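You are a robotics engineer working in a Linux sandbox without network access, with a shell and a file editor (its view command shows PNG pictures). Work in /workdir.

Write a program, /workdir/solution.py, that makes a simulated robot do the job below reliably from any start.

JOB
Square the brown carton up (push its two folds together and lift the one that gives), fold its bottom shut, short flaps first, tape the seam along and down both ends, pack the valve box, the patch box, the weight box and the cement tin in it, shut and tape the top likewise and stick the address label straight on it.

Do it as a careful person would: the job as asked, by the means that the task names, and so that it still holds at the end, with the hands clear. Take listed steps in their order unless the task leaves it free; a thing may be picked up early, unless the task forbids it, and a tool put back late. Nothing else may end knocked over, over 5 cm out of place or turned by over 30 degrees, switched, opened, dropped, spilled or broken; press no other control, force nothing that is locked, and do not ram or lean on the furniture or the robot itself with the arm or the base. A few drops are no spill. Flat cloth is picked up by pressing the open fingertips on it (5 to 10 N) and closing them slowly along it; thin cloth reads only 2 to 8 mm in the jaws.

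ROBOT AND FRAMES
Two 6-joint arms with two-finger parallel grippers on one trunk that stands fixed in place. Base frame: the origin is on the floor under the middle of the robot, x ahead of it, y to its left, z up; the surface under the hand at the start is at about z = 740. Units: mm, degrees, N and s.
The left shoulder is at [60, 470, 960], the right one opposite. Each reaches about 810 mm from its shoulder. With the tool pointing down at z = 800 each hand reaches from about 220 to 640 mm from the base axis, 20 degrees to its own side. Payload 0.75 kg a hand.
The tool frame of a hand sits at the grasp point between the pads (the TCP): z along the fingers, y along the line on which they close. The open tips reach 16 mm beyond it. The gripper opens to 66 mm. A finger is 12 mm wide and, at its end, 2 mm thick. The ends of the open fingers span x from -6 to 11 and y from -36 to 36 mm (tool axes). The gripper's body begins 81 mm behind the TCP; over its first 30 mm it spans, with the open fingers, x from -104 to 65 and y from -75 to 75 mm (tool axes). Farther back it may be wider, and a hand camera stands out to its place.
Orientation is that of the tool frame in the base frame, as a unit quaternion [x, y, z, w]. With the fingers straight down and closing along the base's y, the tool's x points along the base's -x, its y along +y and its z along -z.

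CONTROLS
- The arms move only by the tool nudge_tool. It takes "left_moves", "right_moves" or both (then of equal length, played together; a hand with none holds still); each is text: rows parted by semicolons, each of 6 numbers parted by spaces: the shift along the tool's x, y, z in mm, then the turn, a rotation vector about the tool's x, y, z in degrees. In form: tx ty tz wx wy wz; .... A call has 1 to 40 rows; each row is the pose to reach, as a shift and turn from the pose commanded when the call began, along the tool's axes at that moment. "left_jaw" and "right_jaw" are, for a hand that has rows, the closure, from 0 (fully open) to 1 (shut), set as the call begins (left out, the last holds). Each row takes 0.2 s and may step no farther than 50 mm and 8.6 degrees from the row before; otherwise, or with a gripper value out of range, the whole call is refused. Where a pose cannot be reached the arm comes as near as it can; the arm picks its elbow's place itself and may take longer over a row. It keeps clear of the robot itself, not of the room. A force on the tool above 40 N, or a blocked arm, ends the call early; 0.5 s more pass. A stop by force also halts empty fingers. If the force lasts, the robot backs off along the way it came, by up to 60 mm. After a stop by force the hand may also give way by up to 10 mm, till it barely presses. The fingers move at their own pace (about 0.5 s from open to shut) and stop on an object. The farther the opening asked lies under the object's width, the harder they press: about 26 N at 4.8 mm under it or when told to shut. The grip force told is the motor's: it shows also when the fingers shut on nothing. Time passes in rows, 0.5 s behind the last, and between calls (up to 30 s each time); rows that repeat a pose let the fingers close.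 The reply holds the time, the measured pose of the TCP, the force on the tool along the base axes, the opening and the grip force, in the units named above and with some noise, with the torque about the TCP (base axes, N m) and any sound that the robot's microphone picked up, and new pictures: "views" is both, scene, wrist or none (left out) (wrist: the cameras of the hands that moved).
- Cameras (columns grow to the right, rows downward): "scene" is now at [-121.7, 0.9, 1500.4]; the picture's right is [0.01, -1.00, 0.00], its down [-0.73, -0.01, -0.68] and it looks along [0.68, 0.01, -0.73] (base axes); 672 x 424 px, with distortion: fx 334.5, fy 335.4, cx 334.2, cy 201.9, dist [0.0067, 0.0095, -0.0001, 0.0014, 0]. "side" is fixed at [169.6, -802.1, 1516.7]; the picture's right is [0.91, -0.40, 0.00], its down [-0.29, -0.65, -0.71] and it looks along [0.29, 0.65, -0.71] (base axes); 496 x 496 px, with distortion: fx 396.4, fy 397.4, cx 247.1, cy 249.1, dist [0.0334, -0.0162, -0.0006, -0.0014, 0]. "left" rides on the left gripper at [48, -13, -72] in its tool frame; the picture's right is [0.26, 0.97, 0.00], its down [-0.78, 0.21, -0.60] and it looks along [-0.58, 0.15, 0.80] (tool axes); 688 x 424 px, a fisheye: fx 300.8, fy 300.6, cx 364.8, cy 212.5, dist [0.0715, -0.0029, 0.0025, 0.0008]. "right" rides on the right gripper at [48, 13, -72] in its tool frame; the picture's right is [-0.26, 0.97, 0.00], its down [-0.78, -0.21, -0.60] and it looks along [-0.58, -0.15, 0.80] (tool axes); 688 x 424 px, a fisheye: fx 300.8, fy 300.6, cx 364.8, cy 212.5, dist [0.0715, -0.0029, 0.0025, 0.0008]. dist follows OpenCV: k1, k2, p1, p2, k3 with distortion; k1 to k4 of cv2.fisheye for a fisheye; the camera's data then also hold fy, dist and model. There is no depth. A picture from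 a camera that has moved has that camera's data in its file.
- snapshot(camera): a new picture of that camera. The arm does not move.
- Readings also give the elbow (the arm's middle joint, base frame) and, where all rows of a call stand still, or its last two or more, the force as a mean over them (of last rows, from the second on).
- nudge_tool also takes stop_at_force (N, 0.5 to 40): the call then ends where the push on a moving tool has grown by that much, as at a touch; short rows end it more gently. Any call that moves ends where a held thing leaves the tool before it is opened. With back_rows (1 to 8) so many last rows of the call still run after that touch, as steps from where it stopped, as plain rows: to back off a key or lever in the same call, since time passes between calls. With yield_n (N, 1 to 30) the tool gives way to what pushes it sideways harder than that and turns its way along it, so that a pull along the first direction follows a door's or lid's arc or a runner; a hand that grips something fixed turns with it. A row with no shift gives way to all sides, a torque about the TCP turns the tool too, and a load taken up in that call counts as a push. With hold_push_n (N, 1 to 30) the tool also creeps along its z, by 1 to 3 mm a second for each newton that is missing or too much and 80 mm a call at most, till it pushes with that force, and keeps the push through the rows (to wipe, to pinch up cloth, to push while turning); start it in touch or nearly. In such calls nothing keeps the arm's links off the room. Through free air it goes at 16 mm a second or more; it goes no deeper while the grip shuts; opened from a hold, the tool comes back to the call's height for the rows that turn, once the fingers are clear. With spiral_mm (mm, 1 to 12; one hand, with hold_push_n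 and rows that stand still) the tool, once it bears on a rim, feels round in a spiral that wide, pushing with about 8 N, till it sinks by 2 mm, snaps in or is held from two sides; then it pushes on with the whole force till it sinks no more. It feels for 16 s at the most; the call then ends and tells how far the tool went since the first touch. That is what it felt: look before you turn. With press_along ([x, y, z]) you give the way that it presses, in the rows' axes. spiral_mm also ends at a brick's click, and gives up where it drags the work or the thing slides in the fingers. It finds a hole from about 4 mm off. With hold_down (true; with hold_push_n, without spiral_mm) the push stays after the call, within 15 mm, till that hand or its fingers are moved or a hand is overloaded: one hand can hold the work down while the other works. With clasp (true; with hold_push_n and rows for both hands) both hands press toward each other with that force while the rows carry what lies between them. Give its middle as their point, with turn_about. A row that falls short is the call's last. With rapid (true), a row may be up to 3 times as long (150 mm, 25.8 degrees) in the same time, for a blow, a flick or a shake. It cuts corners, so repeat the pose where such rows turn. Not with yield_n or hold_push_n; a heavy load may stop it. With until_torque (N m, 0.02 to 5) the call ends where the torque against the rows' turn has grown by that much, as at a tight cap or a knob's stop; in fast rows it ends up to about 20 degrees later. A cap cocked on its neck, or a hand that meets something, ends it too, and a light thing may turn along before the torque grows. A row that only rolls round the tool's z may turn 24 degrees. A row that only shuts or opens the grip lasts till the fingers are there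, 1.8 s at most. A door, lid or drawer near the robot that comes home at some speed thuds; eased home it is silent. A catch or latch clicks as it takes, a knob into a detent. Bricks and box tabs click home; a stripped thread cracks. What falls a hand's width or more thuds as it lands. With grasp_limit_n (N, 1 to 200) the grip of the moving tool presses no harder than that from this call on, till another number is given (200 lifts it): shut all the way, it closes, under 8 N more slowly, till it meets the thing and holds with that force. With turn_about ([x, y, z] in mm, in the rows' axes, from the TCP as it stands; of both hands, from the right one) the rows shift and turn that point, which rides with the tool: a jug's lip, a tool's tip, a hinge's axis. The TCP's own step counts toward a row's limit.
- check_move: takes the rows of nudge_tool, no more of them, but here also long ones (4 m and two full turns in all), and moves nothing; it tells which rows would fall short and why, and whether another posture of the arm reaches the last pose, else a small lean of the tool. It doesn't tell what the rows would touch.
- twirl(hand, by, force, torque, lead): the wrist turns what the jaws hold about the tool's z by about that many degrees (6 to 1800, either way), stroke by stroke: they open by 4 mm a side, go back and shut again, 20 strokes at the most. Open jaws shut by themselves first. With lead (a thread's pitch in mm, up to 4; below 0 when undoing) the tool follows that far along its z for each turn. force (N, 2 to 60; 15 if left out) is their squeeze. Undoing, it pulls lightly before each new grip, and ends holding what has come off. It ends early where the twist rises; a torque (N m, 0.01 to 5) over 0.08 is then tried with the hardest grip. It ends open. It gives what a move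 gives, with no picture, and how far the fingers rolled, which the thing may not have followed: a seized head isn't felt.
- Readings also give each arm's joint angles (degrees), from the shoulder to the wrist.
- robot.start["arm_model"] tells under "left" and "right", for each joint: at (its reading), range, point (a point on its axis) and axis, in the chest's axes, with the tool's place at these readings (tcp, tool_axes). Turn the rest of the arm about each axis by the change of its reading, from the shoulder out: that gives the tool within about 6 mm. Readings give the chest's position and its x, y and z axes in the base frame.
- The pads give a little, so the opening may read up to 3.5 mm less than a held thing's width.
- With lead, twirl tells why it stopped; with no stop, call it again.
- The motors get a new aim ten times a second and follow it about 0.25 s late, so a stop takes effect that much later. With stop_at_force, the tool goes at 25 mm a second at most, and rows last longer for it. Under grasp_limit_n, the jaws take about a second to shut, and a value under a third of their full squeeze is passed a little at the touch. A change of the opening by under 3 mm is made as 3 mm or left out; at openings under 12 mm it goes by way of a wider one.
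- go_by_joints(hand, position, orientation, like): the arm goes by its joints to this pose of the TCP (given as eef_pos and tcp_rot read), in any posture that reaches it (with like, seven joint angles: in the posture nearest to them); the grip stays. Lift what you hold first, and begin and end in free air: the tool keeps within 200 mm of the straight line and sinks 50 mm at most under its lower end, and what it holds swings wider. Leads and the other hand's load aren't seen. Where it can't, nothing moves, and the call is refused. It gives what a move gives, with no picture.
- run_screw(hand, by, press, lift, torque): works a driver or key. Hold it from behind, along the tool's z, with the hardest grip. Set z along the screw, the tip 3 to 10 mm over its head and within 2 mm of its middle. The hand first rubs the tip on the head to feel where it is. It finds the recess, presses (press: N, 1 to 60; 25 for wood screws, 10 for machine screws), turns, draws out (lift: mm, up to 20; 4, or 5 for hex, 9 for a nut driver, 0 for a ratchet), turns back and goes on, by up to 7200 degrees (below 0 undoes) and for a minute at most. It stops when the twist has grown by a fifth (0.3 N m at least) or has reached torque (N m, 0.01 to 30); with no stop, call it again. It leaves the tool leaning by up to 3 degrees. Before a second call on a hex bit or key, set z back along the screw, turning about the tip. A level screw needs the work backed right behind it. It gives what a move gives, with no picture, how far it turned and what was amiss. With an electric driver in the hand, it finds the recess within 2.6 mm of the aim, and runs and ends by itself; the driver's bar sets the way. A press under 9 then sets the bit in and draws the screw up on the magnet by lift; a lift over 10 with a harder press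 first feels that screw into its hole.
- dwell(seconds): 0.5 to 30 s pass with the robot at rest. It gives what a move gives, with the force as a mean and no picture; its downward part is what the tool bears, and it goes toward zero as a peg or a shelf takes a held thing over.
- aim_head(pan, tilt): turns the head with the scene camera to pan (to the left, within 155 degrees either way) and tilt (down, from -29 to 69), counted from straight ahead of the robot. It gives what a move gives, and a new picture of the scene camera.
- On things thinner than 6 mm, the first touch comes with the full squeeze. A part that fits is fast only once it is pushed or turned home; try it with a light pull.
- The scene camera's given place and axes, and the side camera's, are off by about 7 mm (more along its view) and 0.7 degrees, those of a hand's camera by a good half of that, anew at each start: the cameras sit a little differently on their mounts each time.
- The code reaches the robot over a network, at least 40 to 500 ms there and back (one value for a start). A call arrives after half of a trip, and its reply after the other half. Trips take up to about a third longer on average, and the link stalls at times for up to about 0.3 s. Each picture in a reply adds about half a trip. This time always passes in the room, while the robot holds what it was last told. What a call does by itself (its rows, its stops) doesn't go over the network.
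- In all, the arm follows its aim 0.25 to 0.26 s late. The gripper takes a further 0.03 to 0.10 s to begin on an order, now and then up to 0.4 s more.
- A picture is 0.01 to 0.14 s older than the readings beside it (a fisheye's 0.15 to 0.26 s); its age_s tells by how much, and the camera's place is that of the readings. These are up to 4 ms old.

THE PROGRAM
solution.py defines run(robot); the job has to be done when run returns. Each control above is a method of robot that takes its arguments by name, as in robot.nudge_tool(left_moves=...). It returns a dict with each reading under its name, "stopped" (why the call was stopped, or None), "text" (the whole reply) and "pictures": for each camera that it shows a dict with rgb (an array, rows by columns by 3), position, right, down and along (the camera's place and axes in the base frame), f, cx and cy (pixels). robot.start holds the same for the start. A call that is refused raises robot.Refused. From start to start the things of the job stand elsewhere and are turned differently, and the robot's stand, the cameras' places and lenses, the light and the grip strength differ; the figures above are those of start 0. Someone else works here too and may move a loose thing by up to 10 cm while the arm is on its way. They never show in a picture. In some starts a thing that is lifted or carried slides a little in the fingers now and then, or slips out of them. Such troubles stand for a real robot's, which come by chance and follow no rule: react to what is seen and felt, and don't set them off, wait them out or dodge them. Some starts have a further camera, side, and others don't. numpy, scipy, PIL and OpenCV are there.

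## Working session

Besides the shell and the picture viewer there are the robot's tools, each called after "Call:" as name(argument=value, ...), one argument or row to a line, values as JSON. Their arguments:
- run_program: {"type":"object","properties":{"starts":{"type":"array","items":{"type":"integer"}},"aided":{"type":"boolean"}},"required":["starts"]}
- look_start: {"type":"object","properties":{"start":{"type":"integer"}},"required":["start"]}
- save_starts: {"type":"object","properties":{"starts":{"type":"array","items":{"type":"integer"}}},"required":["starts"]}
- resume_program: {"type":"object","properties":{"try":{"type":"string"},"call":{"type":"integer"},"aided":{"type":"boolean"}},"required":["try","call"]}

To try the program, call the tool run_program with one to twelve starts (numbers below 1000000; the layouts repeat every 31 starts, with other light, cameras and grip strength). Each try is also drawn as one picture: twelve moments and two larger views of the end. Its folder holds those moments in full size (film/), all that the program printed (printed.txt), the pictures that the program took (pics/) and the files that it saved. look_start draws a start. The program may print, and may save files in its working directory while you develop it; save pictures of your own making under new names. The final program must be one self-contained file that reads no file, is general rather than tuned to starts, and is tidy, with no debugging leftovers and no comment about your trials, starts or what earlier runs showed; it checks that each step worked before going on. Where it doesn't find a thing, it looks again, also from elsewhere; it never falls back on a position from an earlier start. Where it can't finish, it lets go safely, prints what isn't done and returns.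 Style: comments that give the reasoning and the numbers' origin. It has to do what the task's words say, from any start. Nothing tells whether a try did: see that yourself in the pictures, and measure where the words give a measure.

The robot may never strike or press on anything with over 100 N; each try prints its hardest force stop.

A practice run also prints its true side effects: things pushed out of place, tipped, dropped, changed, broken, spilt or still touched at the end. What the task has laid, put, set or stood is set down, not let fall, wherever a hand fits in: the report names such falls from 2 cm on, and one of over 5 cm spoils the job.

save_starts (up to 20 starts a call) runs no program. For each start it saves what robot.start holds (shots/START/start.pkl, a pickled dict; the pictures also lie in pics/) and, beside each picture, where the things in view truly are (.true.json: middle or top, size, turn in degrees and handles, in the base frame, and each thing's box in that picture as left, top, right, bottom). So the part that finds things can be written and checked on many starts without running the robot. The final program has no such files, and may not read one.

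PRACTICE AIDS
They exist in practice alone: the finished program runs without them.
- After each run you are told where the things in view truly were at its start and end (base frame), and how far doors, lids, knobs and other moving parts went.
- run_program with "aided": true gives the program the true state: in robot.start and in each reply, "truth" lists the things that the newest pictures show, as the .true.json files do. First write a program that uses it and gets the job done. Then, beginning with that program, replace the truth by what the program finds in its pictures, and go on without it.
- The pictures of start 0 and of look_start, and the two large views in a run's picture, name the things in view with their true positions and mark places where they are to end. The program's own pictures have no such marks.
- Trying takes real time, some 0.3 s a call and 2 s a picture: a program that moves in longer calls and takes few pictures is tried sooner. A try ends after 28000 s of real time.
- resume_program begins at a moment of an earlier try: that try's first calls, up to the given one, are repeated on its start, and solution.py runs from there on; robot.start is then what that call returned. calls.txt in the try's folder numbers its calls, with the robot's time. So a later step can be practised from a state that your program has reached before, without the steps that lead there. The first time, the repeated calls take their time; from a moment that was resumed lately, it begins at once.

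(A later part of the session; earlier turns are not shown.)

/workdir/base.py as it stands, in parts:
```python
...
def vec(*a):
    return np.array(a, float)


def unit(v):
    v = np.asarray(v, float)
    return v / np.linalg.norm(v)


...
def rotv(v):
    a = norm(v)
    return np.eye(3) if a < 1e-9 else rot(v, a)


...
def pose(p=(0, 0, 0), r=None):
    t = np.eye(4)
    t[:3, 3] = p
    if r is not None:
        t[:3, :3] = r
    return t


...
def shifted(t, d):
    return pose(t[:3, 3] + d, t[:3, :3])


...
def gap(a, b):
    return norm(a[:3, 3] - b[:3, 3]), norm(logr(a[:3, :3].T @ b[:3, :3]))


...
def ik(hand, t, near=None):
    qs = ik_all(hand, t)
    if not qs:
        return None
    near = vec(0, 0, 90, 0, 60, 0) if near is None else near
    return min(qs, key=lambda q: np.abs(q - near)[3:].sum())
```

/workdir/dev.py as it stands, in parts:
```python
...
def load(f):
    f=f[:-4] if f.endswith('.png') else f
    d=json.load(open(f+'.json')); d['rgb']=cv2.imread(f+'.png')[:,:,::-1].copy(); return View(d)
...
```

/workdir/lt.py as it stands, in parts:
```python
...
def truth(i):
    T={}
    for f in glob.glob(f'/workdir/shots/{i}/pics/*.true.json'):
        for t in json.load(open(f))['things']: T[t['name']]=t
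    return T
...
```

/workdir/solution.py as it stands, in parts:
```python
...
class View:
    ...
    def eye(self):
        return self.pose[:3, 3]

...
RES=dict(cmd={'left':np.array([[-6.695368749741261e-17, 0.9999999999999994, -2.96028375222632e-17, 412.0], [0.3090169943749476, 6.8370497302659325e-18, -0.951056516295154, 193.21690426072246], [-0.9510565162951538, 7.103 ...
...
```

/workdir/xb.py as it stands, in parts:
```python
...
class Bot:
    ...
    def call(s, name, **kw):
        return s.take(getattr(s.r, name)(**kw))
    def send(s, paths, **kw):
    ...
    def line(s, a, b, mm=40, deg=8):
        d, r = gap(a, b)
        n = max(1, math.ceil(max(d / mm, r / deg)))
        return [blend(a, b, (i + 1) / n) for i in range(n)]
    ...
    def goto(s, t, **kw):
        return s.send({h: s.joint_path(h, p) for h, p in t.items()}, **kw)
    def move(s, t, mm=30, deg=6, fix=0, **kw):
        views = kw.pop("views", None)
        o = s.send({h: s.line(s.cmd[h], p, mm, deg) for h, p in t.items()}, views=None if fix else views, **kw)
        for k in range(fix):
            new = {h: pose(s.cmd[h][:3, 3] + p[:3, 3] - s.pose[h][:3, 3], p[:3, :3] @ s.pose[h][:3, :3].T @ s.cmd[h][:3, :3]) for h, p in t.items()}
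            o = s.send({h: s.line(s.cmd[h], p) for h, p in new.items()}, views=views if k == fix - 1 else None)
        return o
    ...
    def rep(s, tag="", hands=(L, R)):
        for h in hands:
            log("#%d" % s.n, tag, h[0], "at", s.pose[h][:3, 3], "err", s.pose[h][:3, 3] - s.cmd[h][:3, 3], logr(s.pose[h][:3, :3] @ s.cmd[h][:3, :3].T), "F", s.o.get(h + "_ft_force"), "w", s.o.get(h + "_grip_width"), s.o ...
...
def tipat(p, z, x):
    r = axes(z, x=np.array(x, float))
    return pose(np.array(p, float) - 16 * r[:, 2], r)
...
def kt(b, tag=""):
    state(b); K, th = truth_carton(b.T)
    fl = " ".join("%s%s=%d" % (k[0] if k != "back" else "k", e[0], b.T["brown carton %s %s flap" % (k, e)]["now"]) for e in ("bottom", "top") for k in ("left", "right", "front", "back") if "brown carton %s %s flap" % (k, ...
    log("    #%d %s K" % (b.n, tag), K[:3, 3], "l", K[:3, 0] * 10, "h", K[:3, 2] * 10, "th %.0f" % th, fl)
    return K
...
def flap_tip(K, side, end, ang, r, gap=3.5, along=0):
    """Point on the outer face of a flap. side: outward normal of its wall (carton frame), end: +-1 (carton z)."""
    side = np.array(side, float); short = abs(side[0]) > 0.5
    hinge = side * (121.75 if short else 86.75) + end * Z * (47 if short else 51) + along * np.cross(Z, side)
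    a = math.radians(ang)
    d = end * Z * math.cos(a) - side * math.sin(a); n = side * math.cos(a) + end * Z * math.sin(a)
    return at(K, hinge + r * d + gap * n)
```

```bash
cd /workdir && cat xb.py && cat mk.py last.sh && cat exp7.py
```

```text
# ---- experiment helpers
LOG = open("log.txt", "w")
def log(*a):
    print(*a, file=LOG); LOG.flush()
np.set_printoptions(precision=1, suppress=True, linewidth=200)
import pickle
class Bot:
    def __init__(s, robot, cmd=None, n=0):
        s.r = robot; s.n = n - 1; s.T = {}
        s.take(robot.start)
        s.cmd = cmd or {h: s.pose[h].copy() for h in (L, R)}
    def take(s, o):
        s.o = {**getattr(s, "o", {}), **o}; s.n += 1
        if L + "_eef_pos" in o:
            s.pose = {h: pose(o[h + "_eef_pos"], Rotation.from_quat(o[h + "_tcp_rot"]).as_matrix()) for h in (L, R)}
            s.q = {h: np.delete(np.array(o[h + "_joint angles"], float), 2) for h in (L, R)}
        if o.get("pictures"):
            s.T = {t["name"]: t for t in o.get("truth", [])}
        if hasattr(s, "cmd"):
            pickle.dump(s.cmd, open("cmd%03d.pkl" % s.n, "wb"))
            extra = [l for l in o["text"].split("\n") if not l.startswith(("t:", "left_", "right_", "chest", "head", "left joints", "right joints"))]
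            if extra and extra != ["taken"]: log("  #%d" % s.n, extra)
        return o
    def call(s, name, **kw):
        return s.take(getattr(s.r, name)(**kw))
    def send(s, paths, **kw):
        n = max(len(p) for p in paths.values())
        views = kw.pop("views", None)
        for h, p in paths.items():
            q = ik(h, s.cmd[h], s.q[h])
            for k, t in enumerate(p):
                q2 = ik(h, t, q)
                assert q2 is not None and np.abs(q2 - q).max() < 70, "path %s row %d: %s -> %s at %s" % (h, k, q, q2, t[:3, 3])
                q = q2
        for i in range(0, n, 40):
            args = {}
            for h, p in paths.items():
                p = (list(p) + [p[-1]] * n)[i:min(n, i + 40)]
                c = inv(s.cmd[h])
                args[h + "_moves"] = ";".join(" ".join("%.2f" % v for v in np.r_[(c @ t)[:3, 3], logr((c @ t)[:3, :3])]) for t in p)
                s.cmd[h] = p[-1]
            if views and i + 40 >= n: args["views"] = views
            o = s.take(s.r.nudge_tool(**args, **kw))
            if o["stopped"]:
                log("STOP", o["stopped"])
                for h in (L, R): s.cmd[h] = s.pose[h].copy()
                assert "stop_at_force" in kw
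                break
            assert "out of reach" not in o["text"]
        return o
    def line(s, a, b, mm=40, deg=8):
        d, r = gap(a, b)
        n = max(1, math.ceil(max(d / mm, r / deg)))
        return [blend(a, b, (i + 1) / n) for i in range(n)]
    def joint_path(s, h, t):
        q0 = ik(h, s.cmd[h], s.q[h]); q1 = ik(h, t, q0)
        assert q1 is not None, "no ik %s %s" % (h, t)
        n = 2
        while True:
            p = [fk(h, q0 + (q1 - q0) * i / n) for i in range(n + 1)]
            if all(gap(a, b)[0] < 45 and gap(a, b)[1] < 8 for a, b in zip(p, p[1:])): return p[1:]
            n += 1
    def goto(s, t, **kw):
        return s.send({h: s.joint_path(h, p) for h, p in t.items()}, **kw)
    def move(s, t, mm=30, deg=6, fix=0, **kw):
        views = kw.pop("views", None)
        o = s.send({h: s.line(s.cmd[h], p, mm, deg) for h, p in t.items()}, views=None if fix else views, **kw)
        for k in range(fix):
            new = {h: pose(s.cmd[h][:3, 3] + p[:3, 3] - s.pose[h][:3, 3], p[:3, :3] @ s.pose[h][:3, :3].T @ s.cmd[h][:3, :3]) for h, p in t.items()}
            o = s.send({h: s.line(s.cmd[h], p) for h, p in new.items()}, views=views if k == fix - 1 else None)
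        return o
    def jaw(s, h, mm, rows=4, **kw):
        return s.send({h: [s.cmd[h]] * rows}, **{h + "_jaw": float(np.clip(1 - mm / 66, 0, 1))}, **kw)
    def rep(s, tag="", hands=(L, R)):
        for h in hands:
            log("#%d" % s.n, tag, h[0], "at", s.pose[h][:3, 3], "err", s.pose[h][:3, 3] - s.cmd[h][:3, 3], logr(s.pose[h][:3, :3] @ s.cmd[h][:3, :3].T), "F", s.o.get(h + "_ft_force"), "w", s.o.get(h + "_grip_width"), s.o.get(h + "_finger_force"))
    def tru(s, *names):
        for n in names:
            t = s.T.get(n)
            log("   ", n, t and {k: v for k, v in t.items() if k in ("centre", "yaw", "tilt", "handles", "foot_top_z", "top")})
    def carton(s):
        out = []
        for n, t in sorted(s.T.items()):
            if n.startswith("brown carton"):
                k = "".join(w[0] for w in n.split()[2:]) if "back" not in n else "K" + "".join(w[0] for w in n.split()[3:])
                if "now" in t: out.append("%s=%d" % (k, t["now"]) + (str([int(v) for v in t["centre"]]) if "wall" in n else ""))
                elif "centre" in t: out.append("C%s y%d t%d" % ([int(v) for v in t["centre"]], t["yaw"], t["tilt"]))
        log("    #%d carton" % s.n, " ".join(out))

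CAM = {L: pose((48, -13, -72), axes((-0.58, 0.15, 0.80), vec(-0.78, 0.21, -0.60))), R: pose((48, 13, -72), axes((-0.58, -0.15, 0.80), vec(-0.78, -0.21, -0.60)))}
def look(h, eye, target, far):
    return pose(eye, axes(np.subtract(target, eye), np.array(far, float))) @ inv(CAM[h])
def down(p, yaw=0):
    return pose(p, rot(Z, yaw) @ axes(-Z, Y))
def tipat(p, z, x):
    r = axes(z, x=np.array(x, float))
    return pose(np.array(p, float) - 16 * r[:, 2], r)
def lean(deg, d):
    return -Z * math.cos(math.radians(deg)) + unit(d) * math.sin(math.radians(deg))
def state(b):
    b.call("snapshot", camera="scene")
def gun_frame(t):
    r = rot(Z, t["yaw"])
    return pose(np.array(t["centre"]) + r @ vec(141.5, -50.5, 0), r)
def gun_grip(phi, x, z=-5):
    return pose((x, 33, z), axes(lean(phi, X), Y))
def gun_at(p, alpha, travel=-X):
    a = math.radians(alpha); t = unit(travel)
    xg = -t * math.cos(a) - Z * math.sin(a); zg = np.cross(Z, t)
    return pose(p, np.column_stack([xg, np.cross(zg, xg), zg]))

def truth_carton(T):
    """Frame of the carton (x long: right->left wall, y: front->back wall, z: bottom->top) and wall angle from the truth."""
    th = None
    for n, s in (("left", 1), ("right", 1), ("back", -1)):
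        t = T.get("brown carton %s wall" % n)
        if t: th = t["now"] if s > 0 else 180 - t["now"]
    if th is None: th = 90
    c, s = math.cos(math.radians(th)), math.sin(math.radians(th))
    v = vec(-c, s, 0); n = vec(s, c, 0)
    mid = {"front": -85 * v - 1.75 * Y, "back": 85 * v + 1.75 * Y, "left": 120 * X + 1.75 * n, "right": -120 * X - 1.75 * n}
    a, b = [], []
    for k, m in mid.items():
        t = T.get("brown carton" if k == "front" else "brown carton %s wall" % k)
        if t: a.append(m); b.append(t["centre"])
        for e, sg in (("top", 1), ("bottom", -1)):
            t = T.get("brown carton %s %s flap" % (k, e))
            if t: a.append(m + sg * Z * (51 if k in ("front", "back") else 47)); b.append(t["pivot"])
    a, b = np.array(a), np.array(b, float)
    r = Rotation.align_vectors(b - b.mean(0), a - a.mean(0))[0].as_matrix()
    return pose(b.mean(0) - r @ a.mean(0), r), th
def kt(b, tag=""):
    state(b); K, th = truth_carton(b.T)
    fl = " ".join("%s%s=%d" % (k[0] if k != "back" else "k", e[0], b.T["brown carton %s %s flap" % (k, e)]["now"]) for e in ("bottom", "top") for k in ("left", "right", "front", "back") if "brown carton %s %s flap" % (k, e) in b.T)
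    log("    #%d %s K" % (b.n, tag), K[:3, 3], "l", K[:3, 0] * 10, "h", K[:3, 2] * 10, "th %.0f" % th, fl)
    return K
def clasp_poses(K, jaw, up, tilt, half, off=(0, 0, 0)):
    """Hands on the end walls; jaw: direction (carton frame) of the line of the two tips; up: side toward which the wrists are raised (and where the mount is)."""
    out = {}
    for h, s in ((L, 1), (R, -1)):
        s = s * (1 if K[1, 0] > 0 else -1)
        z = -s * X * math.cos(math.radians(abs(tilt))) - np.sign(tilt or 1) * np.array(up) * math.sin(math.radians(abs(tilt)))
        out[h] = K @ tipat(s * half * X + np.array(off, float), z, -np.array(up, float))
    return out
def clasp2(K, mount, half, off=(0, 0, 0), tw=0, th=0):
    """Tips spread along the carton's y. mount: +-1, side (carton z) of the camera mount. tw: wrists raised toward +y, th: toward +z."""
    out = {}
    for h, s in ((L, 1), (R, -1)):
        s = s * (1 if K[1, 0] > 0 else -1)
        z = -s * X - math.tan(math.radians(tw)) * Y - math.tan(math.radians(th)) * Z
        out[h] = K @ tipat(s * half * X + np.array(off, float), z, -mount * Z)
    return out
def flap_tip(K, side, end, ang, r, gap=3.5, along=0):
    """Point on the outer face of a flap. side: outward normal of its wall (carton frame), end: +-1 (carton z)."""
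    side = np.array(side, float); short = abs(side[0]) > 0.5
    hinge = side * (121.75 if short else 86.75) + end * Z * (47 if short else 51) + along * np.cross(Z, side)
    a = math.radians(ang)
    d = end * Z * math.cos(a) - side * math.sin(a); n = side * math.cos(a) + end * Z * math.sin(a)
    return at(K, hinge + r * d + gap * n)
# usage: mk.py exp.py [run call]  -> builds solution.py for an experiment, with the commanded poses at that call
import sys,pickle,glob
src=''.join(open(f).read() for f in ['base.py','cam.py','xb.py'])
if len(sys.argv)>2:
    d=glob.glob(f'runs/{int(sys.argv[2]):03d}_*')[0]; n=int(sys.argv[3])
    c=pickle.load(open(f'{d}/cmd{n:03d}.pkl','rb'))
    src+='\nRES=dict(cmd={%s},n=%d)\n'%(','.join('%r:np.array(%r)'%(h,t.tolist()) for h,t in c.items()),n)
    print(d,n)
else: src+='\nRES={}\n'
open('solution.py','w').write(src+open(sys.argv[1]).read())
#!/bin/bash
cd /workdir; D=$(ls -d runs/* | tail -1); ln -sfn $D cur; echo $D $(date +%H:%M); cat $D/log.txt 2>/dev/null | cut -c1-${1:-260}; tail -5 $D/printed.txt | cut -c1-300; ls $D/pics/ | grep png | sed 's/.png//' | tr '\n' ' ' | tail -c ${2:-500}
def run(robot):
    b = Bot(robot, **RES)
    b.move({R: shifted(b.cmd[R], -90 * Y), L: shifted(b.cmd[L], vec(0, 60, 120))}, mm=20)
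    b.call("dwell", seconds=2)
    K = kt(b); th = truth_carton(b.T)[1]
    c, s = math.cos(math.radians(th)), math.sin(math.radians(th))
    # grip in a frame that has the back wall where the squared carton's would be
    Kb = shifted(K, K[:3, :3] @ vec(-85 * c, 85 * s - 85, 0))
    a = math.radians(35)
    H = pose((0, 86.75, -112), axes(vec(math.sin(a), 0, math.cos(a)), x=X))
    g = Kb @ H; pre = shifted(g, -60 * g[:3, 2])
    log(ik_all(R, g), ik_all(R, pre), b.q[R])
    b.move({R: pose((250, -270, 930), b.cmd[R][:3, :3])})
    b.goto({R: pre}); b.move({R: pre}, fix=1); b.rep("pre", [R]); kt(b)
    b.move({R: shifted(b.cmd[R], 60 * g[:3, 2])}, mm=12, views="wrist"); b.rep("in", [R])
    b.jaw(R, 0); b.rep("pinch", [R]); kt(b)
    K1 = pose((385, -120, 876), np.column_stack([Y, X, -Z]))
    for f, up in ((0.0, 30), (0.33, 70), (0.66, 65), (1, 30)):
        b.move({R: shifted(blend(Kb, K1, f), up * Z) @ H}, mm=15, deg=4); b.rep("tip", [R]); kt(b)
    b.move({R: K1 @ H}, mm=6); b.rep("down", [R]); kt(b)
    b.jaw(R, 40); b.move({R: shifted(b.cmd[R], -60 * b.cmd[R][:3, 2])}, mm=15); kt(b)
```

View /workdir/start0/pics/000_scene.png

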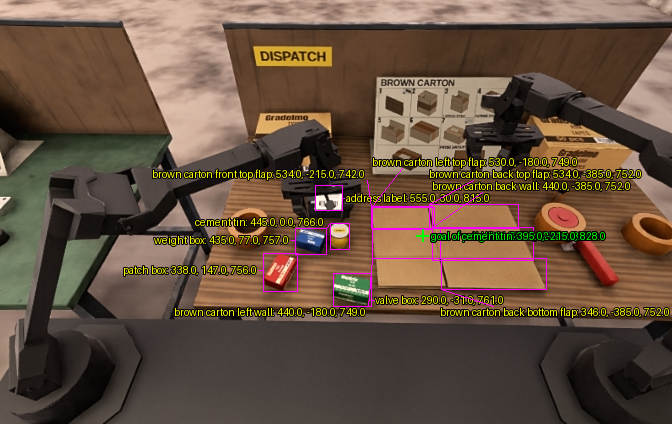

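View /workdir/start0/pics/000_side.png

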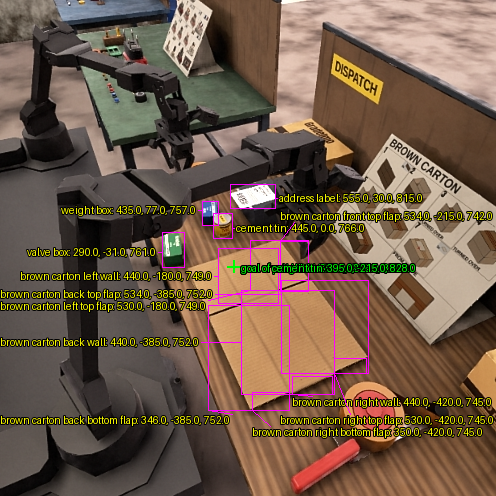

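```bash
cd /workdir && cat exp2.py exp4.py exp6.py lt.py dev.py mont.py; ls runs; python3 -c "
from lt import *
T=truth(0)
for k,v in T.items(): print(k, {a:b for a,b in v.items() if a not in ('name','box')})
" | cut -c1-330
```

```text
def run(robot):
    b = Bot(robot)
    b.call("aim_head", pan=-5, tilt=55)
    yl, yr = 107, -303
    tl = tipat((393, yl + 28, 746), lean(22, -Y), Y)
    tr = tipat((391, yr - 18, 746), lean(25, Y), -Y)
    b.goto({L: shifted(tl, 120 * Z), R: shifted(tr, 120 * Z)})
    b.move({L: shifted(tl, 20 * Z), R: shifted(tr, 20 * Z)}, fix=1); b.rep()
    for k in range(8):
        b.move({L: shifted(b.cmd[L], -4 * Z), R: shifted(b.cmd[R], -4 * Z)}); b.rep("down")
    zt = b.pose[R][2, 3]
    b.move({L: shifted(b.cmd[L], 4 * Z)})
    y0 = tr[1, 3]
    for h in (0, 3, 5, 7):
        t = pose((tr[0, 3], y0, zt + h), tr[:3, :3])
        b.move({R: t}, mm=8, fix=2); b.rep("h%d" % h, [R])
        for k in range(14):
            dz = np.clip(zt + h - b.pose[R][2, 3], -2, 2)
            b.move({R: shifted(b.cmd[R], 6 * Y + dz * Z)}, mm=3)
            if b.o["right_ft_force"][1] < -24 or b.o["stopped"]: break
        b.call("snapshot", camera="right"); b.rep("pushed"); b.carton()
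        y0 = b.pose[R][1, 3] - 10
        c = b.cmd[R].copy()
        b.move({R: shifted(c, 45 * Z + 3 * Y)}, mm=5, views="scene"); b.rep("lifted", [R]); b.carton()
        if b.T.get("brown carton left wall", {}).get("now", 2) > 4: break
        b.move({R: c}, mm=8)
def run(robot):
    b = Bot(robot)
    b.call("aim_head", pan=-25, tilt=45)
    G = gun_frame(dict(centre=[464,-573,769],yaw=5)); H = gun_grip(50, -225)
    g = G @ H
    b.goto({L: tipat((400, -30, 900), lean(25, -Y), Y), R: shifted(g, 110 * Z)}, right_jaw=0.25)
    b.move({R: shifted(g, 40 * Z)}, fix=1, views="wrist"); b.rep("above", [R])
    b.move({R: g}, mm=10, fix=1, views="wrist"); b.rep("at", [R])
    b.jaw(R, 0); b.rep("shut", [R])
    b.move({R: shifted(b.cmd[R], 60 * Z)}, mm=8, views="scene"); b.rep("lift", [R]); b.tru("red tape gun")
    b.move({R: shifted(b.cmd[R], 120 * Z)}, mm=15, views="scene"); b.rep("lift", [R]); b.tru("red tape gun")
    b.goto({R: gun_at((520, -400, 900), 60) @ H}, views="scene"); b.rep("up", [R]); b.tru("red tape gun")
    b.move({R: gun_at((520, -230, 800), 60) @ H, L: tipat((400, -75, 752), lean(30, -Y), Y)}, fix=1, views="both"); b.rep("over"); b.tru("red tape gun")
    b.call("snapshot", camera="side")
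def run(robot):
    b = Bot(robot, **RES)
    K = kt(b)
    b.move({L: shifted(b.cmd[L], vec(0, 60, 150)), R: shifted(b.cmd[R], vec(0, -40, 150))})
    l = K[:3, 0]
    def at_(a, r=60, gap=3.5):
        return {R: tipat(flap_tip(K, -X, -1, a, r, gap), lean(45, l), l), L: tipat(flap_tip(K, X, -1, a, r, gap), lean(45, -l), -l)}
    def arc(angles, *more):
        ts = [at_(a) for a in angles] + list(more)
        return b.send({h: b.line(b.cmd[h], ts[0][h]) + [t[h] for t in ts[1:]] for h in (L, R)})
    b.goto(at_(0, 60, 30), left_jaw=0, right_jaw=0); b.rep("pre")
    for top in (20, 45, 90, 120, 150):
        arc(np.arange(0, top + 1, 5)); b.rep("to %d" % top); kt(b)
        arc(np.arange(top - 7, -1, -7), at_(0, 60, 15)); K = kt(b, "released")
    b.call("dwell", seconds=15); kt(b)
    b.call("snapshot", camera="side")
import json,pickle,glob
def truth(i):
    T={}
    for f in glob.glob(f'/workdir/shots/{i}/pics/*.true.json'):
        for t in json.load(open(f))['things']: T[t['name']]=t
    return T
def start(i): return pickle.load(open(f'/workdir/shots/{i}/start.pkl','rb'))
exec(open('/workdir/base.py').read()); exec(open('/workdir/cam.py').read())
import json,glob,pickle,os,sys
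from lt import truth,start
np.set_printoptions(precision=1,suppress=True,linewidth=200)
def load(f):
    f=f[:-4] if f.endswith('.png') else f
    d=json.load(open(f+'.json')); d['rgb']=cv2.imread(f+'.png')[:,:,::-1].copy(); return View(d)
def ortho(v,z,x0,x1,y0,y1,s=2.0,grid=20):
    xs=np.arange(x1,x0,-1/s); ys=np.arange(y1,y0,-1/s)
    P=np.stack(np.broadcast_arrays(xs[:,None],ys[None,:],z*1.0),-1)
    im=v.sample(P)[:,:,::-1].copy()
    if grid:
        for x in range(int(np.ceil(x0/grid)*grid),int(x1),grid):
            r=min(int((x1-x)*s),im.shape[0]-1); im[r,::3]=(255,255,0); cv2.putText(im,str(x),(0,r),0,0.35,(0,255,255),1)
        for k,y in enumerate(range(int(np.ceil(y0/grid)*grid),int(y1),grid)):
            c=min(int((y1-y)*s),im.shape[1]-1); im[::3,c]=(255,255,0); cv2.putText(im,str(y),(c-12,10+10*(k%2)),0,0.35,(0,255,255),1)
    return im
def save(ims,name='a',cols=None):
    cols=cols or len(ims)
    h=max(i.shape[0] for i in ims); w=max(i.shape[1] for i in ims)
    ims=[cv2.copyMakeBorder(i,0,h-i.shape[0],0,w-i.shape[1],0) for i in ims]
    while len(ims)%cols: ims.append(np.zeros((h,w,3),np.uint8))
    cv2.imwrite(f'/workdir/v/{name}.png',np.vstack([np.hstack(ims[k:k+cols]) for k in range(0,len(ims),cols)]))
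import sys,cv2,numpy as np
# usage: mont.py out cols scale files...
out,cols,sc=sys.argv[1],int(sys.argv[2]),float(sys.argv[3])
ims=[]
for f in sys.argv[4:]:
    crop=None
    if ':' in f: f,c=f.split(':'); crop=[int(v) for v in c.split(',')]
    im=cv2.imread(f)
    if crop: im=im[crop[1]:crop[3],crop[0]:crop[2]]
    im=cv2.resize(im,None,fx=sc,fy=sc,interpolation=cv2.INTER_CUBIC if sc>1 else cv2.INTER_AREA)
    cv2.putText(im,f.split('/')[-1][:-4],(2,12),0,0.45,(0,255,255),1); ims.append(im)
h=max(i.shape[0] for i in ims); w=max(i.shape[1] for i in ims)
ims=[cv2.copyMakeBorder(i,0,h-i.shape[0],0,w-i.shape[1],0) for i in ims]
while len(ims)%cols: ims.append(np.zeros((h,w,3),np.uint8))
cv2.imwrite(out,np.vstack([np.hstack(ims[k:k+cols]) for k in range(0,len(ims),cols)]))
003_start0
004_start0
005_start15
006_start15
007_start15
008_start8
009_start8
010_start8
011_start8
012_start8
013_start15
014_start15
015_start15
016_start15
017_start15
018_start15
019_start8
020_start8
021_start8
022_start8
023_start8
024_start8
025_start8
026_start8
027_start8
028_start8
brown carton {'centre': [440.0, -215.0, 742.0], 'size': [240.0, 101.0, 4.0], 'yaw': -90.0, 'tilt': 0, 'foot_top_z': [740.0, 743.0]}
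valve box {'centre': [290.0, -31.0, 761.0], 'size': [85.0, 48.0, 42.0], 'yaw': -102.0, 'tilt': 0, 'foot_top_z': [740.0, 782.0]}
brown carton inside {'top': [395.0, -215.0, 828.0], 'size': [228.0, 158.0], 'yaw': -90.0}
patch box {'centre': [338.0, 147.0, 756.0], 'size': [80.0, 52.0, 32.0], 'yaw': -21.0, 'tilt': 0, 'foot_top_z': [740.0, 772.0]}
weight box {'centre': [435.0, 77.0, 757.0], 'size': [70.0, 45.0, 34.0], 'yaw': 72.0, 'tilt': 0, 'foot_top_z': [740.0, 774.0]}
cement tin {'centre': [445.0, 0.0, 766.0], 'size': [50.0, 50.0, 52.0], 'yaw': -90.0, 'tilt': 0, 'foot_top_z': [740.0, 792.0]}
address label {'centre': [555.0, 30.0, 815.0], 'size': [76.0, 114.0, 0.0], 'yaw': -90.0, 'tilt': 0, 'foot_top_z': [814.0, 816.0]}
brown carton back wall {'centre': [440.0, -385.0, 752.0], 'moves': 'turns', 'axis': [-1.0, 0.0, 0.0], 'pivot': [440.0, -505.0, 750.0], 'now': 178.0, 'shut_open': [90.0, 0.0]}
brown carton back top flap {'centre': [534.0, -385.0, 752.0], 'handles': [[569.0, -385.0, 752.0]], 'moves': 'turns', 'axis': [0.0, 1.0, 0.0], 'pivot': [491.0, -385.0, 752.0], 'now': 0.0, 'shut_open': [90.0, 0.0]}
brown carton right wall {'centre': [440.0, -420.0, 745.0], 'moves': 'turns', 'axis': [-1.0, 0.0, 0.0], 'pivot': [440.0, -335.0, 743.0], 'now': 2.0, 'shut_open': [90.0, 0.0]}
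brown carton right top flap {'centre': [530.0, -420.0, 745.0], 'handles': [[565.0, -420.0, 745.0]], 'moves': 'turns', 'axis': [0.0, -1.0, 0.03], 'pivot': [487.0, -420.0, 745.0], 'now': -0.0, 'shut_open': [90.0, 0.0]}
brown carton back bottom flap {'centre': [346.0, -385.0, 752.0], 'handles': [[311.0, -424.0, 752.0]], 'moves': 'turns', 'axis': [0.0, -1.0, 0.0], 'pivot': [389.0, -385.0, 752.0], 'now': 0.0, 'shut_open': [90.0, 0.0]}
brown carton front top flap {'centre': [534.0, -215.0, 742.0], 'handles': [[569.0, -215.0, 742.0]], 'moves': 'turns', 'axis': [0.0, -1.0, 0.0], 'pivot': [491.0, -215.0, 742.0], 'now': 0.0, 'shut_open': [90.0, 0.0]}
brown carton right bottom flap {'centre': [350.0, -420.0, 745.0], 'handles': [[315.0, -393.0, 744.0]], 'moves': 'turns', 'axis': [0.0, 1.0, -0.03], 'pivot': [393.0, -420.0, 745.0], 'now': -0.0, 'shut_open': [90.0, 0.0]}
brown carton left wall {'centre': [440.0, -180.0, 749.0], 'moves': 'turns', 'axis': [-1.0, 0.0, 0.0], 'pivot': [440.0, -265.0, 750.0], 'now': 2.0, 'shut_open': [90.0, 0.0]}
brown carton left top flap {'centre': [530.0, -180.0, 749.0], 'handles': [[565.0, -180.0, 749.0]], 'moves': 'turns', 'axis': [0.0, 1.0, -0.03], 'pivot': [487.0, -180.0, 749.0], 'now': 0.0, 'shut_open': [90.0, 0.0]}
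```

```bash
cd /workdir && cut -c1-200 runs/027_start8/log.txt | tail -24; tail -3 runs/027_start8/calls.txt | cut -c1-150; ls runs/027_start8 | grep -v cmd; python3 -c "
from lt import *
T=truth(8)
for k,v in T.items():
    if 'flap' not in k: print(k, v.get('centre'), v.get('yaw'))
"
```

```text
    #102  K [464.6 -63.1 876.3] l [ 3.   9.5 -0. ] h [ -0.   0. -10.] th 92 lb=0 rb=0 fb=0 lt=0 rt=0 ft=0
#104 pre l at [513.8  94.3 997.2] err [0.3 1.8 2.6] [ 0.3 -0.2  0.3] F [-24.0, 11.9, -6.3] w 66.0 0.1
#104 pre r at [ 416.7 -219.3  990.7] err [ 0.9 -0.6 -3.9] [1.  1.2 0.2] F [13.5, 2.6, -0.6] w 66.0 0.1
#105 to 20 l at [504.7  56.9 992.7] err [5.4 9.5 0.5] [ 0.9 -0.4  0.4] F [-22.2, 18.9, -3.7] w 66.0 0.1
#105 to 20 r at [ 427.6 -177.3  996.9] err [-2.3 -3.7  4.7] [0.8 0.  0.1] F [-10.3, -10.0, -0.9] w 66.0 0.1
    #106  K [464.6 -62.5 876.2] l [3.  9.5 0. ] h [  0.  -0. -10.] th 92 lb=13 rb=15 fb=0 kb=0 lt=0 rt=0
    #108 released K [464.6 -62.5 876.2] l [3.  9.5 0. ] h [  0.  -0. -10.] th 92 lb=1 rb=2 fb=0 kb=0 lt=0 rt=0
#109 to 45 l at [499.4  35.8 982.9] err [7.1 9.4 3.5] [ 0.6 -0.7  0.6] F [-12.7, 13.8, 0.8] w 66.0 0.0
#109 to 45 r at [ 435.2 -154.1  986.4] err [-1.6 -2.7  7. ] [ 0.7 -0.2  0.2] F [-10.3, -8.3, 1.8] w 66.0 0.0
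    #110  K [464.2 -64.  876.2] l [ 3.   9.6 -0. ] h [ -0.   0. -10.] th 91 lb=33 rb=33 fb=0 kb=0 lt=0 rt=0
    #112 released K [464.2 -64.  876.2] l [ 3.   9.6 -0. ] h [ -0.   0. -10.] th 91 lb=14 rb=14 fb=0 kb=0 lt=0 rt=0
#113 to 90 l at [490.8   6.8 951.7] err [ 4.9  1.  13.7] [-0.5 -1.6  0.2] F [7.1, -4.9, 9.6] w 66.0 0.1
#113 to 90 r at [ 443.  -131.9  951.3] err [ 0.4  1.9 13.3] [ 1.3 -0.8  0.5] F [0.6, -0.6, 7.5] w 65.7 0.1
    #114  K [464.5 -70.  876.2] l [2.7 9.6 0. ] h [  0.   0. -10.] th 90 lb=76 rb=70 fb=0 kb=0 lt=0 rt=0
    #116 released K [462.5 -69.3 876.2] l [ 2.7  9.6 -0. ] h [  0.  -0. -10.] th 89 lb=38 rb=35 fb=0 kb=0 lt=0 rt=0
#117 to 120 l at [483.2   2.4 918.8] err [-0.8 -4.7 11.3] [-0.3 -1.2 -0.5] F [5.1, -5.1, 7.4] w 66.0 0.1
#117 to 120 r at [ 441.  -140.9  921.9] err [-0.   4.8 14.3] [ 1.5 -1.   0.6] F [2.5, 1.2, 8.5] w 66.0 0.1
    #118  K [466.6 -71.5 876.2] l [2.7 9.6 0. ] h [  0.  -0. -10.] th 89 lb=112 rb=96 fb=0 kb=0 lt=0 rt=0
    #120 released K [466.6 -69.5 876.2] l [2.6 9.6 0. ] h [  0.  -0. -10.] th 89 lb=58 rb=50 fb=0 kb=0 lt=0 rt=0
#121 to 150 l at [484.7   5.7 914.2] err [ -8.7 -21.2  29.9] [-3.1 -4.  -3.1] F [17.5, -22.0, 18.6] w 66.0 0.0
#121 to 150 r at [ 438.9 -147.2  910. ] err [-1.  18.7 25.7] [ 2.5 -3.2  2.4] F [11.2, 18.3, 12.9] w 65.7 0.0
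    #122  K [467.  -68.5 876.2] l [2.6 9.7 0. ] h [  0.  -0. -10.] th 88 lb=113 rb=108 fb=0 kb=0 lt=0 rt=0
    #124 released K [468.  -67.5 876.2] l [ 2.5  9.7 -0. ] h [ -0.   0. -10.] th 88 lb=65 rb=59 fb=0 kb=0 lt=0 rt=0
    #126  K [468.  -67.5 876.2] l [ 2.5  9.7 -0. ] h [ -0.   0. -10.] th 88 lb=65 rb=59 fb=0 kb=0 lt=0 rt=0
125 186.4 s dwell
126 186.6 s snapshot
127 186.7 s snapshot
calls.txt
film
film.png
log.txt
pics
printed.txt
solution.py
brown carton [393.0, -13.0, 742.0] -90.0
valve box [305.0, 192.0, 761.0] -29.0
brown carton inside None -90.0
patch box [346.0, 364.0, 756.0] -57.0
weight box [446.0, 322.0, 757.0] -13.0
cement tin [467.0, 173.0, 766.0] -117.0
address label [568.0, 277.0, 815.0] -107.0
brown carton left wall [394.0, 22.0, 749.0] None
brown carton back wall [392.0, -183.0, 752.0] None
spare tape roll [470.0, 450.0, 764.0] -90.0
```

```bash
cd /workdir && cat > exp8.py <<'E'
def run(robot):
    b = Bot(robot, **RES)
    K = kt(b)
    b.move({L: shifted(b.cmd[L], vec(0, 0, 90)), R: shifted(b.cmd[R], vec(0, 0, 90))})
    l, w = K[:3, 0], K[:3, 1]
    def at_(a, r=65, gap=5):
        return {R: tipat(flap_tip(K, Y, -1, a, r, gap), unit(0.8 * l - 0.4 * w - Z), l), L: tipat(flap_tip(K, -Y, -1, a, r, gap), unit(-0.8 * l + 0.4 * w - Z), -l)}
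    def arc(angles, *more):
        ts = [at_(a) for a in angles] + list(more)
        return b.send({h: b.line(b.cmd[h], ts[0][h]) + [t[h] for t in ts[1:]] for h in (L, R)})
    b.goto({h: shifted(t, 70 * Z) for h, t in at_(0, 65, 25).items()}, left_jaw=1, right_jaw=1)
    b.move(at_(0, 65, 25), fix=1); b.rep("pre"); kt(b); b.call("snapshot", camera="side")
    a0 = 0
    for top in (15, 30, 50, 70, 90, 110):
        arc(np.arange(a0, top + 1, 5)); b.rep("to %d" % top); kt(b); a0 = top
    b.call("snapshot", camera="side")
    arc(np.arange(top - 7, 20, -7)); K = kt(b, "released")
    b.call("snapshot", camera="side")
E
python3 mk.py exp8.py 27 126
```

```text
runs/027_start8 126
```

Call:
resume_program(
  try="027_start8",
  call=126,
  aided=true,
)

```text
start 8: the program crashed; ended at 187 s after 1 calls; force stops 0; side effects: none; picture: runs/029_start8/film.png
truly, at the start (base frame, mm): brown carton middle [393.0, -13.0, 742.0], turned -90.0 degrees; valve box middle [305.0, 192.0, 761.0], turned -29.0 degrees; brown carton inside top [349.0, -13.0, 828.0], turned -90.0 degrees; patch box middle [346.0, 364.0, 756.0], turned -57.0 degrees; weight box middle [446.0, 322.0, 757.0], turned -13.0 degrees; cement tin middle [467.0, 173.0, 766.0], turned -117.0 degrees; address label middle [568.0, 277.0, 815.0], turned -107.0 degrees; brown carton left wall middle [394.0, 22.0, 749.0], turned to 2.0 degrees (shut 90.0, open 0.0); brown carton left bottom flap middle [304.0, 23.0, 749.0], turned to 0.0 degrees (shut 90.0, open 0.0); brown carton front bottom flap middle [300.0, -12.0, 742.0], turned to 0.0 degrees (shut 90.0, open 0.0); brown carton left top flap middle [484.0, 21.0, 749.0], turned to 0.0 degrees (shut 90.0, open 0.0);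 brown carton front top flap middle [487.0, -14.0, 742.0], turned to 0.0 degrees (shut 90.0, open 0.0); brown carton back wall middle [392.0, -183.0, 752.0], turned to 178.0 degrees (shut 90.0, open 0.0); brown carton back bottom flap middle [298.0, -182.0, 752.0], turned to 0.0 degrees (shut 90.0, open 0.0); spare tape roll middle [470.0, 450.0, 764.0], turned -90.0 degrees; brown carton back top flap middle [486.0, -184.0, 752.0], turned to 0.0 degrees (shut 90.0, open 0.0)
truly, at the end (base frame, mm): brown carton middle [385.0, -42.0, 876.0], turned -105.0 degrees; valve box middle [299.0, 193.0, 761.0], turned -28.0 degrees; brown carton inside top [469.0, -64.0, 921.0], turned -105.0 degrees; patch box middle [346.0, 364.0, 756.0], turned -57.0 degrees; weight box middle [446.0, 322.0, 757.0], turned -13.0 degrees; cement tin middle [482.0, 173.0, 766.0], turned -120.0 degrees; address label middle [568.0, 277.0, 815.0], turned -107.0 degrees; brown carton left bottom flap middle [488.0, 13.0, 941.0], turned to 65.0 degrees (shut 90.0, open 0.0); brown carton right bottom flap middle [448.0, -150.0, 945.0], turned to 59.9 degrees (shut 90.0, open 0.0); brown carton left wall middle [499.0, 50.0, 876.0], turned to 87.6 degrees (shut 90.0, open 0.0); brown carton right wall middle [437.0, -185.0, 876.0], turned to 87.6 degrees (shut 90.0, open 0.0); brown carton front bottom flap middle [385.0, -42.0, 970.0], turned to 0.0 degrees (shut 90.0, open 0.0); brown carton back bottom flap middle [551.0, -93.0, 970.0], turned to 0.0 degrees (shut 90.0, open 0.0); brown carton left top flap middle [499.0, 50.0, 787.0], turned to -0.1 degrees (shut 90.0, open 0.0); brown carton back wall middle [551.0, -93.0, 876.0], turned to 92.4 degrees (shut 90.0, open 0.0); brown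 carton right top flap middle [437.0, -185.0, 787.0], turned to 0.1 degrees (shut 90.0, open 0.0)
truly, parts that move: brown carton left wall turns from 90 (shut) to 0 (open) degrees: 2 at the start, 2 to 92.5 on the way, 87.6 at the end; brown carton left bottom flap turns from 90 (shut) to 0 (open) degrees: 0 at the start, 0 to 113.7 on the way, 65 at the end; brown carton front bottom flap turns from 90 (shut) to 0 (open) degrees: 0 at the start, 0 to 0 on the way, 0 at the end; brown carton left top flap turns from 90 (shut) to 0 (open) degrees: 0 at the start, -0.1 to 0 on the way, -0.1 at the end; brown carton front top flap turns from 90 (shut) to 0 (open) degrees: 0 at the start, 0 to 0 on the way, -0 at the end; brown carton back wall turns from 90 (shut) to 0 (open) degrees: 178 at the start, 87.5 to 178 on the way, 92.4 at the end; brown carton back bottom flap turns from 90 (shut) to 0 (open) degrees: 0 at the start, 0 to 0 on the way, 0 at the end; brown carton back top flap turns from 90 (shut) to 0 (open) degrees: 0 at the start, 0 to 0 on the way, 0 at the end
Traceback (most recent call last):
  File "solution.py", line 373, in run
    b.move({L: shifted(b.cmd[L], vec(0, 0, 90)), R: shifted(b.cmd[R], vec(0, 0, 90))})
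    ~~~~~~^^^^^^^^^^^^^^^^^^^^^^^^^^^^^^^^^^^^^^^^^^^^^^^^^^^^^^^^^^^^^^^^^^^^^^^^^^^^
  File "solution.py", line 275, in move
    o = s.send({h: s.line(s.cmd[h], p, mm, deg) for h, p in t.items()}, views=None if fix else views, **kw)
  File "solution.py", line 241, in send
    assert q2 is not None and np.abs(q2 - q).max() < 70, "path %s row %d: %s -> %s at %s" % (h, k, q, q2, t[:3, 3])
           ^^^^^^^^^^^^^^^^^^^^^^^^^^^^^^^^^^^^^^^^^^^^
AssertionError: path left row 2: [ 28.2  49.5  23.8  44.2  94.4 109.3] -> None at [ 506.    73.2 1084.5]
```

```bash
cd /workdir && ./last.sh 170
```

```text
runs/029_start8 18:58
    #127  K [468.  -67.5 876.2] l [ 2.5  9.7 -0. ] h [ -0.   0. -10.] th 88 lb=65 rb=59 fb=0 kb=0 lt=0 rt=0
    o = s.send({h: s.line(s.cmd[h], p, mm, deg) for h, p in t.items()}, views=None if fix else views, **kw)
  File "solution.py", line 241, in send
    assert q2 is not None and np.abs(q2 - q).max() < 70, "path %s row %d: %s -> %s at %s" % (h, k, q, q2, t[:3, 3])
           ^^^^^^^^^^^^^^^^^^^^^^^^^^^^^^^^^^^^^^^^^^^^
AssertionError: path left row 2: [ 28.2  49.5  23.8  44.2  94.4 109.3] -> None at [ 506.    73.2 1084.5]
160_scene 161_scene 
```

```bash
cd /workdir && sed -i 's/shifted(b.cmd\[L\], vec(0, 0, 90))/shifted(b.cmd[L], vec(-50, 70, 60))/; s/shifted(t, 70 \* Z) for h/shifted(t, 45 * Z) for h/' exp8.py && python3 mk.py exp8.py 27 126
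```

```text
runs/027_start8 126
```

Call:
resume_program(
  try="027_start8",
  call=126,
  aided=true,
)

```text
start 8: the program crashed; ended at 188 s after 2 calls; force stops 0; side effects: none; picture: runs/030_start8/film.png
truly, at the start (base frame, mm): brown carton middle [393.0, -13.0, 742.0], turned -90.0 degrees; valve box middle [305.0, 192.0, 761.0], turned -29.0 degrees; brown carton inside top [349.0, -13.0, 828.0], turned -90.0 degrees; patch box middle [346.0, 364.0, 756.0], turned -57.0 degrees; weight box middle [446.0, 322.0, 757.0], turned -13.0 degrees; cement tin middle [467.0, 173.0, 766.0], turned -117.0 degrees; address label middle [568.0, 277.0, 815.0], turned -107.0 degrees; brown carton left wall middle [394.0, 22.0, 749.0], turned to 2.0 degrees (shut 90.0, open 0.0); brown carton left bottom flap middle [304.0, 23.0, 749.0], turned to 0.0 degrees (shut 90.0, open 0.0); brown carton front bottom flap middle [300.0, -12.0, 742.0], turned to 0.0 degrees (shut 90.0, open 0.0); brown carton left top flap middle [484.0, 21.0, 749.0], turned to 0.0 degrees (shut 90.0, open 0.0); brown carton front top flap middle [487.0, -14.0, 742.0], turned to 0.0 degrees (shut 90.0, open 0.0); brown carton back wall middle [392.0, -183.0, 752.0], turned to 178.0 degrees (shut 90.0, open 0.0); brown carton back bottom flap middle [298.0, -182.0, 752.0], turned to 0.0 degrees (shut 90.0, open 0.0); spare tape roll middle [470.0, 450.0, 764.0], turned -90.0 degrees; brown carton back top flap middle [486.0, -184.0, 752.0], turned to 0.0 degrees (shut 90.0, open 0.0)
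truly, at the end (base frame, mm): brown carton middle [385.0, -42.0, 876.0], turned -105.0 degrees; valve box middle [299.0, 193.0, 761.0], turned -28.0 degrees; brown carton inside top [469.0, -64.0, 921.0], turned -105.0 degrees; patch box middle [346.0, 364.0, 756.0], turned -57.0 degrees; weight box middle [446.0, 322.0, 757.0], turned -13.0 degrees; cement tin middle [482.0, 173.0, 766.0], turned -120.0 degrees; address label middle [568.0, 277.0, 815.0], turned -107.0 degrees; brown carton right bottom flap middle [448.0, -150.0, 945.0], turned to 59.9 degrees (shut 90.0, open 0.0); brown carton left bottom flap middle [488.0, 13.0, 941.0], turned to 65.0 degrees (shut 90.0, open 0.0); brown carton left wall middle [499.0, 50.0, 876.0], turned to 87.6 degrees (shut 90.0, open 0.0); brown carton back bottom flap middle [551.0, -93.0, 970.0], turned to 0.0 degrees (shut 90.0, open 0.0); brown carton front bottom flap middle [385.0, -42.0, 970.0], turned to 0.0 degrees (shut 90.0, open 0.0); brown carton right wall middle [437.0, -185.0, 876.0], turned to 87.6 degrees (shut 90.0, open 0.0); brown carton back wall middle [551.0, -93.0, 876.0], turned to 92.4 degrees (shut 90.0, open 0.0); brown carton left top flap middle [499.0, 50.0, 787.0], turned to -0.1 degrees (shut 90.0, open 0.0); brown carton right top flap middle [437.0, -185.0, 787.0], turned to 0.1 degrees (shut 90.0, open 0.0)
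truly, parts that move: brown carton left wall turns from 90 (shut) to 0 (open) degrees: 2 at the start, 2 to 87.6 on the way, 87.6 at the end; brown carton left bottom flap turns from 90 (shut) to 0 (open) degrees: 0 at the start, 0 to 65 on the way, 65 at the end; brown carton front bottom flap turns from 90 (shut) to 0 (open) degrees: 0 at the start, 0 to 0 on the way, 0 at the end; brown carton left top flap turns from 90 (shut) to 0 (open) degrees: 0 at the start, -0.1 to 0 on the way, -0.1 at the end; brown carton front top flap turns from 90 (shut) to 0 (open) degrees: 0 at the start, 0 to 0 on the way, 0 at the end; brown carton back wall turns from 90 (shut) to 0 (open) degrees: 178 at the start, 92.4 to 178 on the way, 92.4 at the end; brown carton back bottom flap turns from 90 (shut) to 0 (open) degrees: 0 at the start, 0 to 0 on the way, 0 at the end; brown carton back top flap turns from 90 (shut) to 0 (open) degrees: 0 at the start, 0 to 0 on the way, 0 at the end
Traceback (most recent call last):
  File "solution.py", line 380, in run
    b.goto({h: shifted(t, 45 * Z) for h, t in at_(0, 65, 25).items()}, left_jaw=1, right_jaw=1)
    ~~~~~~^^^^^^^^^^^^^^^^^^^^^^^^^^^^^^^^^^^^^^^^^^^^^^^^^^^^^^^^^^^^^^^^^^^^^^^^^^^^^^^^^^^^^
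  File "solution.py", line 272, in goto
    return s.send({h: s.joint_path(h, p) for h, p in t.items()}, **kw)
                      ~~~~~~~~~~~~^^^^^^
  File "solution.py", line 265, in joint_path
    assert q1 is not None, "no ik %s %s" % (h, t)
           ^^^^^^^^^^^^^^
AssertionError: no ik right [[   0.4    0.9   -0.1  578.3]
 [   0.7   -0.2    0.7 -106.4]
 [   0.6   -0.4   -0.7 1049.1]
 [   0.     0.     0.     1. ]]
```

```bash
cd /workdir && ./last.sh 170
```

```text
runs/030_start8 19:01
    #127  K [468.  -67.5 876.2] l [ 2.5  9.7 -0. ] h [ -0.   0. -10.] th 88 lb=65 rb=59 fb=0 kb=0 lt=0 rt=0
           ^^^^^^^^^^^^^^
AssertionError: no ik right [[   0.4    0.9   -0.1  578.3]
 [   0.7   -0.2    0.7 -106.4]
 [   0.6   -0.4   -0.7 1049.1]
 [   0.     0.     0.     1. ]]
161_scene 162_scene 
```

```bash
cd /workdir && python3 - <<'E'
import re
s=open('xb.py').read()
s=s.replace('''            pickle.dump(s.cmd, open("cmd%03d.pkl" % s.n, "wb"))''','''            pickle.dump(s.cmd, open("cmd%03d.pkl" % s.n, "wb"))
            pickle.dump(({k: v for k, v in s.o.items() if k != "pictures"}, s.T), open("obs%03d.pkl" % s.n, "wb"))''')
s=s.replace('''        s.cmd = cmd or {h: s.pose[h].copy() for h in (L, R)}''','''        s.cmd = cmd or {h: s.pose[h].copy() for h in (L, R)}
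        s.r.bot = s''') if False else s
open('xb.py','w').write(s)
E
cat > dry.py <<'E'
# usage: dry.py run call : runs solution.py on an ideal kinematic mock that begins at that moment (truth frozen)
import sys,pickle,glob,os,runpy,numpy as np
exec(open('/workdir/base.py').read())
d=glob.glob(f'/workdir/runs/{int(sys.argv[1]):03d}_*')[0]; n=int(sys.argv[2])
cmd=pickle.load(open(f'{d}/cmd{n:03d}.pkl','rb'))
fs=[f for f in sorted(glob.glob(f'{d}/obs*.pkl')) if int(f[-7:-4])>=n]
if fs: o,T=pickle.load(open(fs[0],'rb'))
else:
    import json; o={}; T={}
    for f in sorted(glob.glob(f'{d}/pics/*scene.true.json'))[-1:]:
        T={t['name']:t for t in json.load(open(f))['things']}
class Mock:
    class Refused(Exception): pass
    def __init__(s):
        s.q={h:(np.delete(np.array(o[h+'_joint angles'],float),2) if o else ik(h,cmd[h])) for h in (L,R)}; s.start=s.reply()
    def reply(s):
        r=dict(text='taken',stopped=None,pictures={'x':0},truth=list(T.values()))
        for h in (L,R):
            s.q[h]=ik(h,cmd[h],s.q[h])
            r.update({h+'_eef_pos':cmd[h][:3,3],h+'_tcp_rot':Rotation.from_matrix(cmd[h][:3,:3]).as_quat(),h+'_joint angles':np.insert(s.q[h],2,0),h+'_ft_force':[0,0,0],h+'_grip_width':20,h+'_finger_force':0})
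        return r
    def nudge_tool(s,**k):
        for h in (L,R):
            if h+'_moves' in k:
                c=cmd[h]; last=np.eye(4)
                for row in k[h+'_moves'].split(';'):
                    v=np.array(row.split(),float); t=pose(v[:3],rotv(v[3:])); g=gap(last,t); assert g[0]<50 and g[1]<8.6,g
                    last=t; cmd[h]=c@t; s.q[h]=ik(h,cmd[h],s.q[h])
        return s.reply()
    def __getattr__(s,n): return lambda **k: s.reply()
os.makedirs('/tmp/dry',exist_ok=True); os.chdir('/tmp/dry')
try: runpy.run_path('/workdir/solution.py')['run'](Mock()); print('dry ok')
except Exception as e:
    import traceback; print([ (f.lineno,f.line[:110]) for f in traceback.extract_tb(e.__traceback__) if f.name=='run'], repr(e)[:300])
E
ls runs/030_start8/pics; sed -i 's/0.8 \* l - 0.4 \* w/0.9 * l - 0.1 * w/; s/-0.8 \* l + 0.4 \* w/-0.9 * l + 0.2 * w/' exp8.py; python3 mk.py exp8.py 27 126; python3 dry.py 27 126
```

```text
161_scene.json
161_scene.png
162_scene.json
162_scene.png
runs/027_start8 126
[(373, 'K = kt(b)')] ValueError('Expected input `a` to have shape (3,) or (N, 3), got (0,)')/workdir/solution.py:339: RuntimeWarning: Mean of empty slice.
  r = Rotation.align_vectors(b - b.mean(0), a - a.mean(0))[0].as_matrix()
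numpy/_core/_methods.py:144: RuntimeWarning: invalid value encountered in scalar divide
  ret = ret.dtype.type(ret / rcount)
```

```bash
cd /workdir && python3 - <<'E'
s=open('dry.py').read()
a=s.index("    import json; o={}"); b=s.index("class Mock")
s=s[:a]+"""    o={}; T={'brown carton':dict(name='brown carton',centre=[385,-42,876]),'brown carton back wall':dict(name='brown carton back wall',centre=[551,-93,876],now=92),'brown carton left wall':dict(name='brown carton left wall',centre=[499,50,876],now=88),'brown carton right wall':dict(name='brown carton right wall',centre=[437,-185,876],now=88)}
"""+s[b:]
open('dry.py','w').write(s)
E
python3 dry.py 27 126
```

```text
dry ok
```

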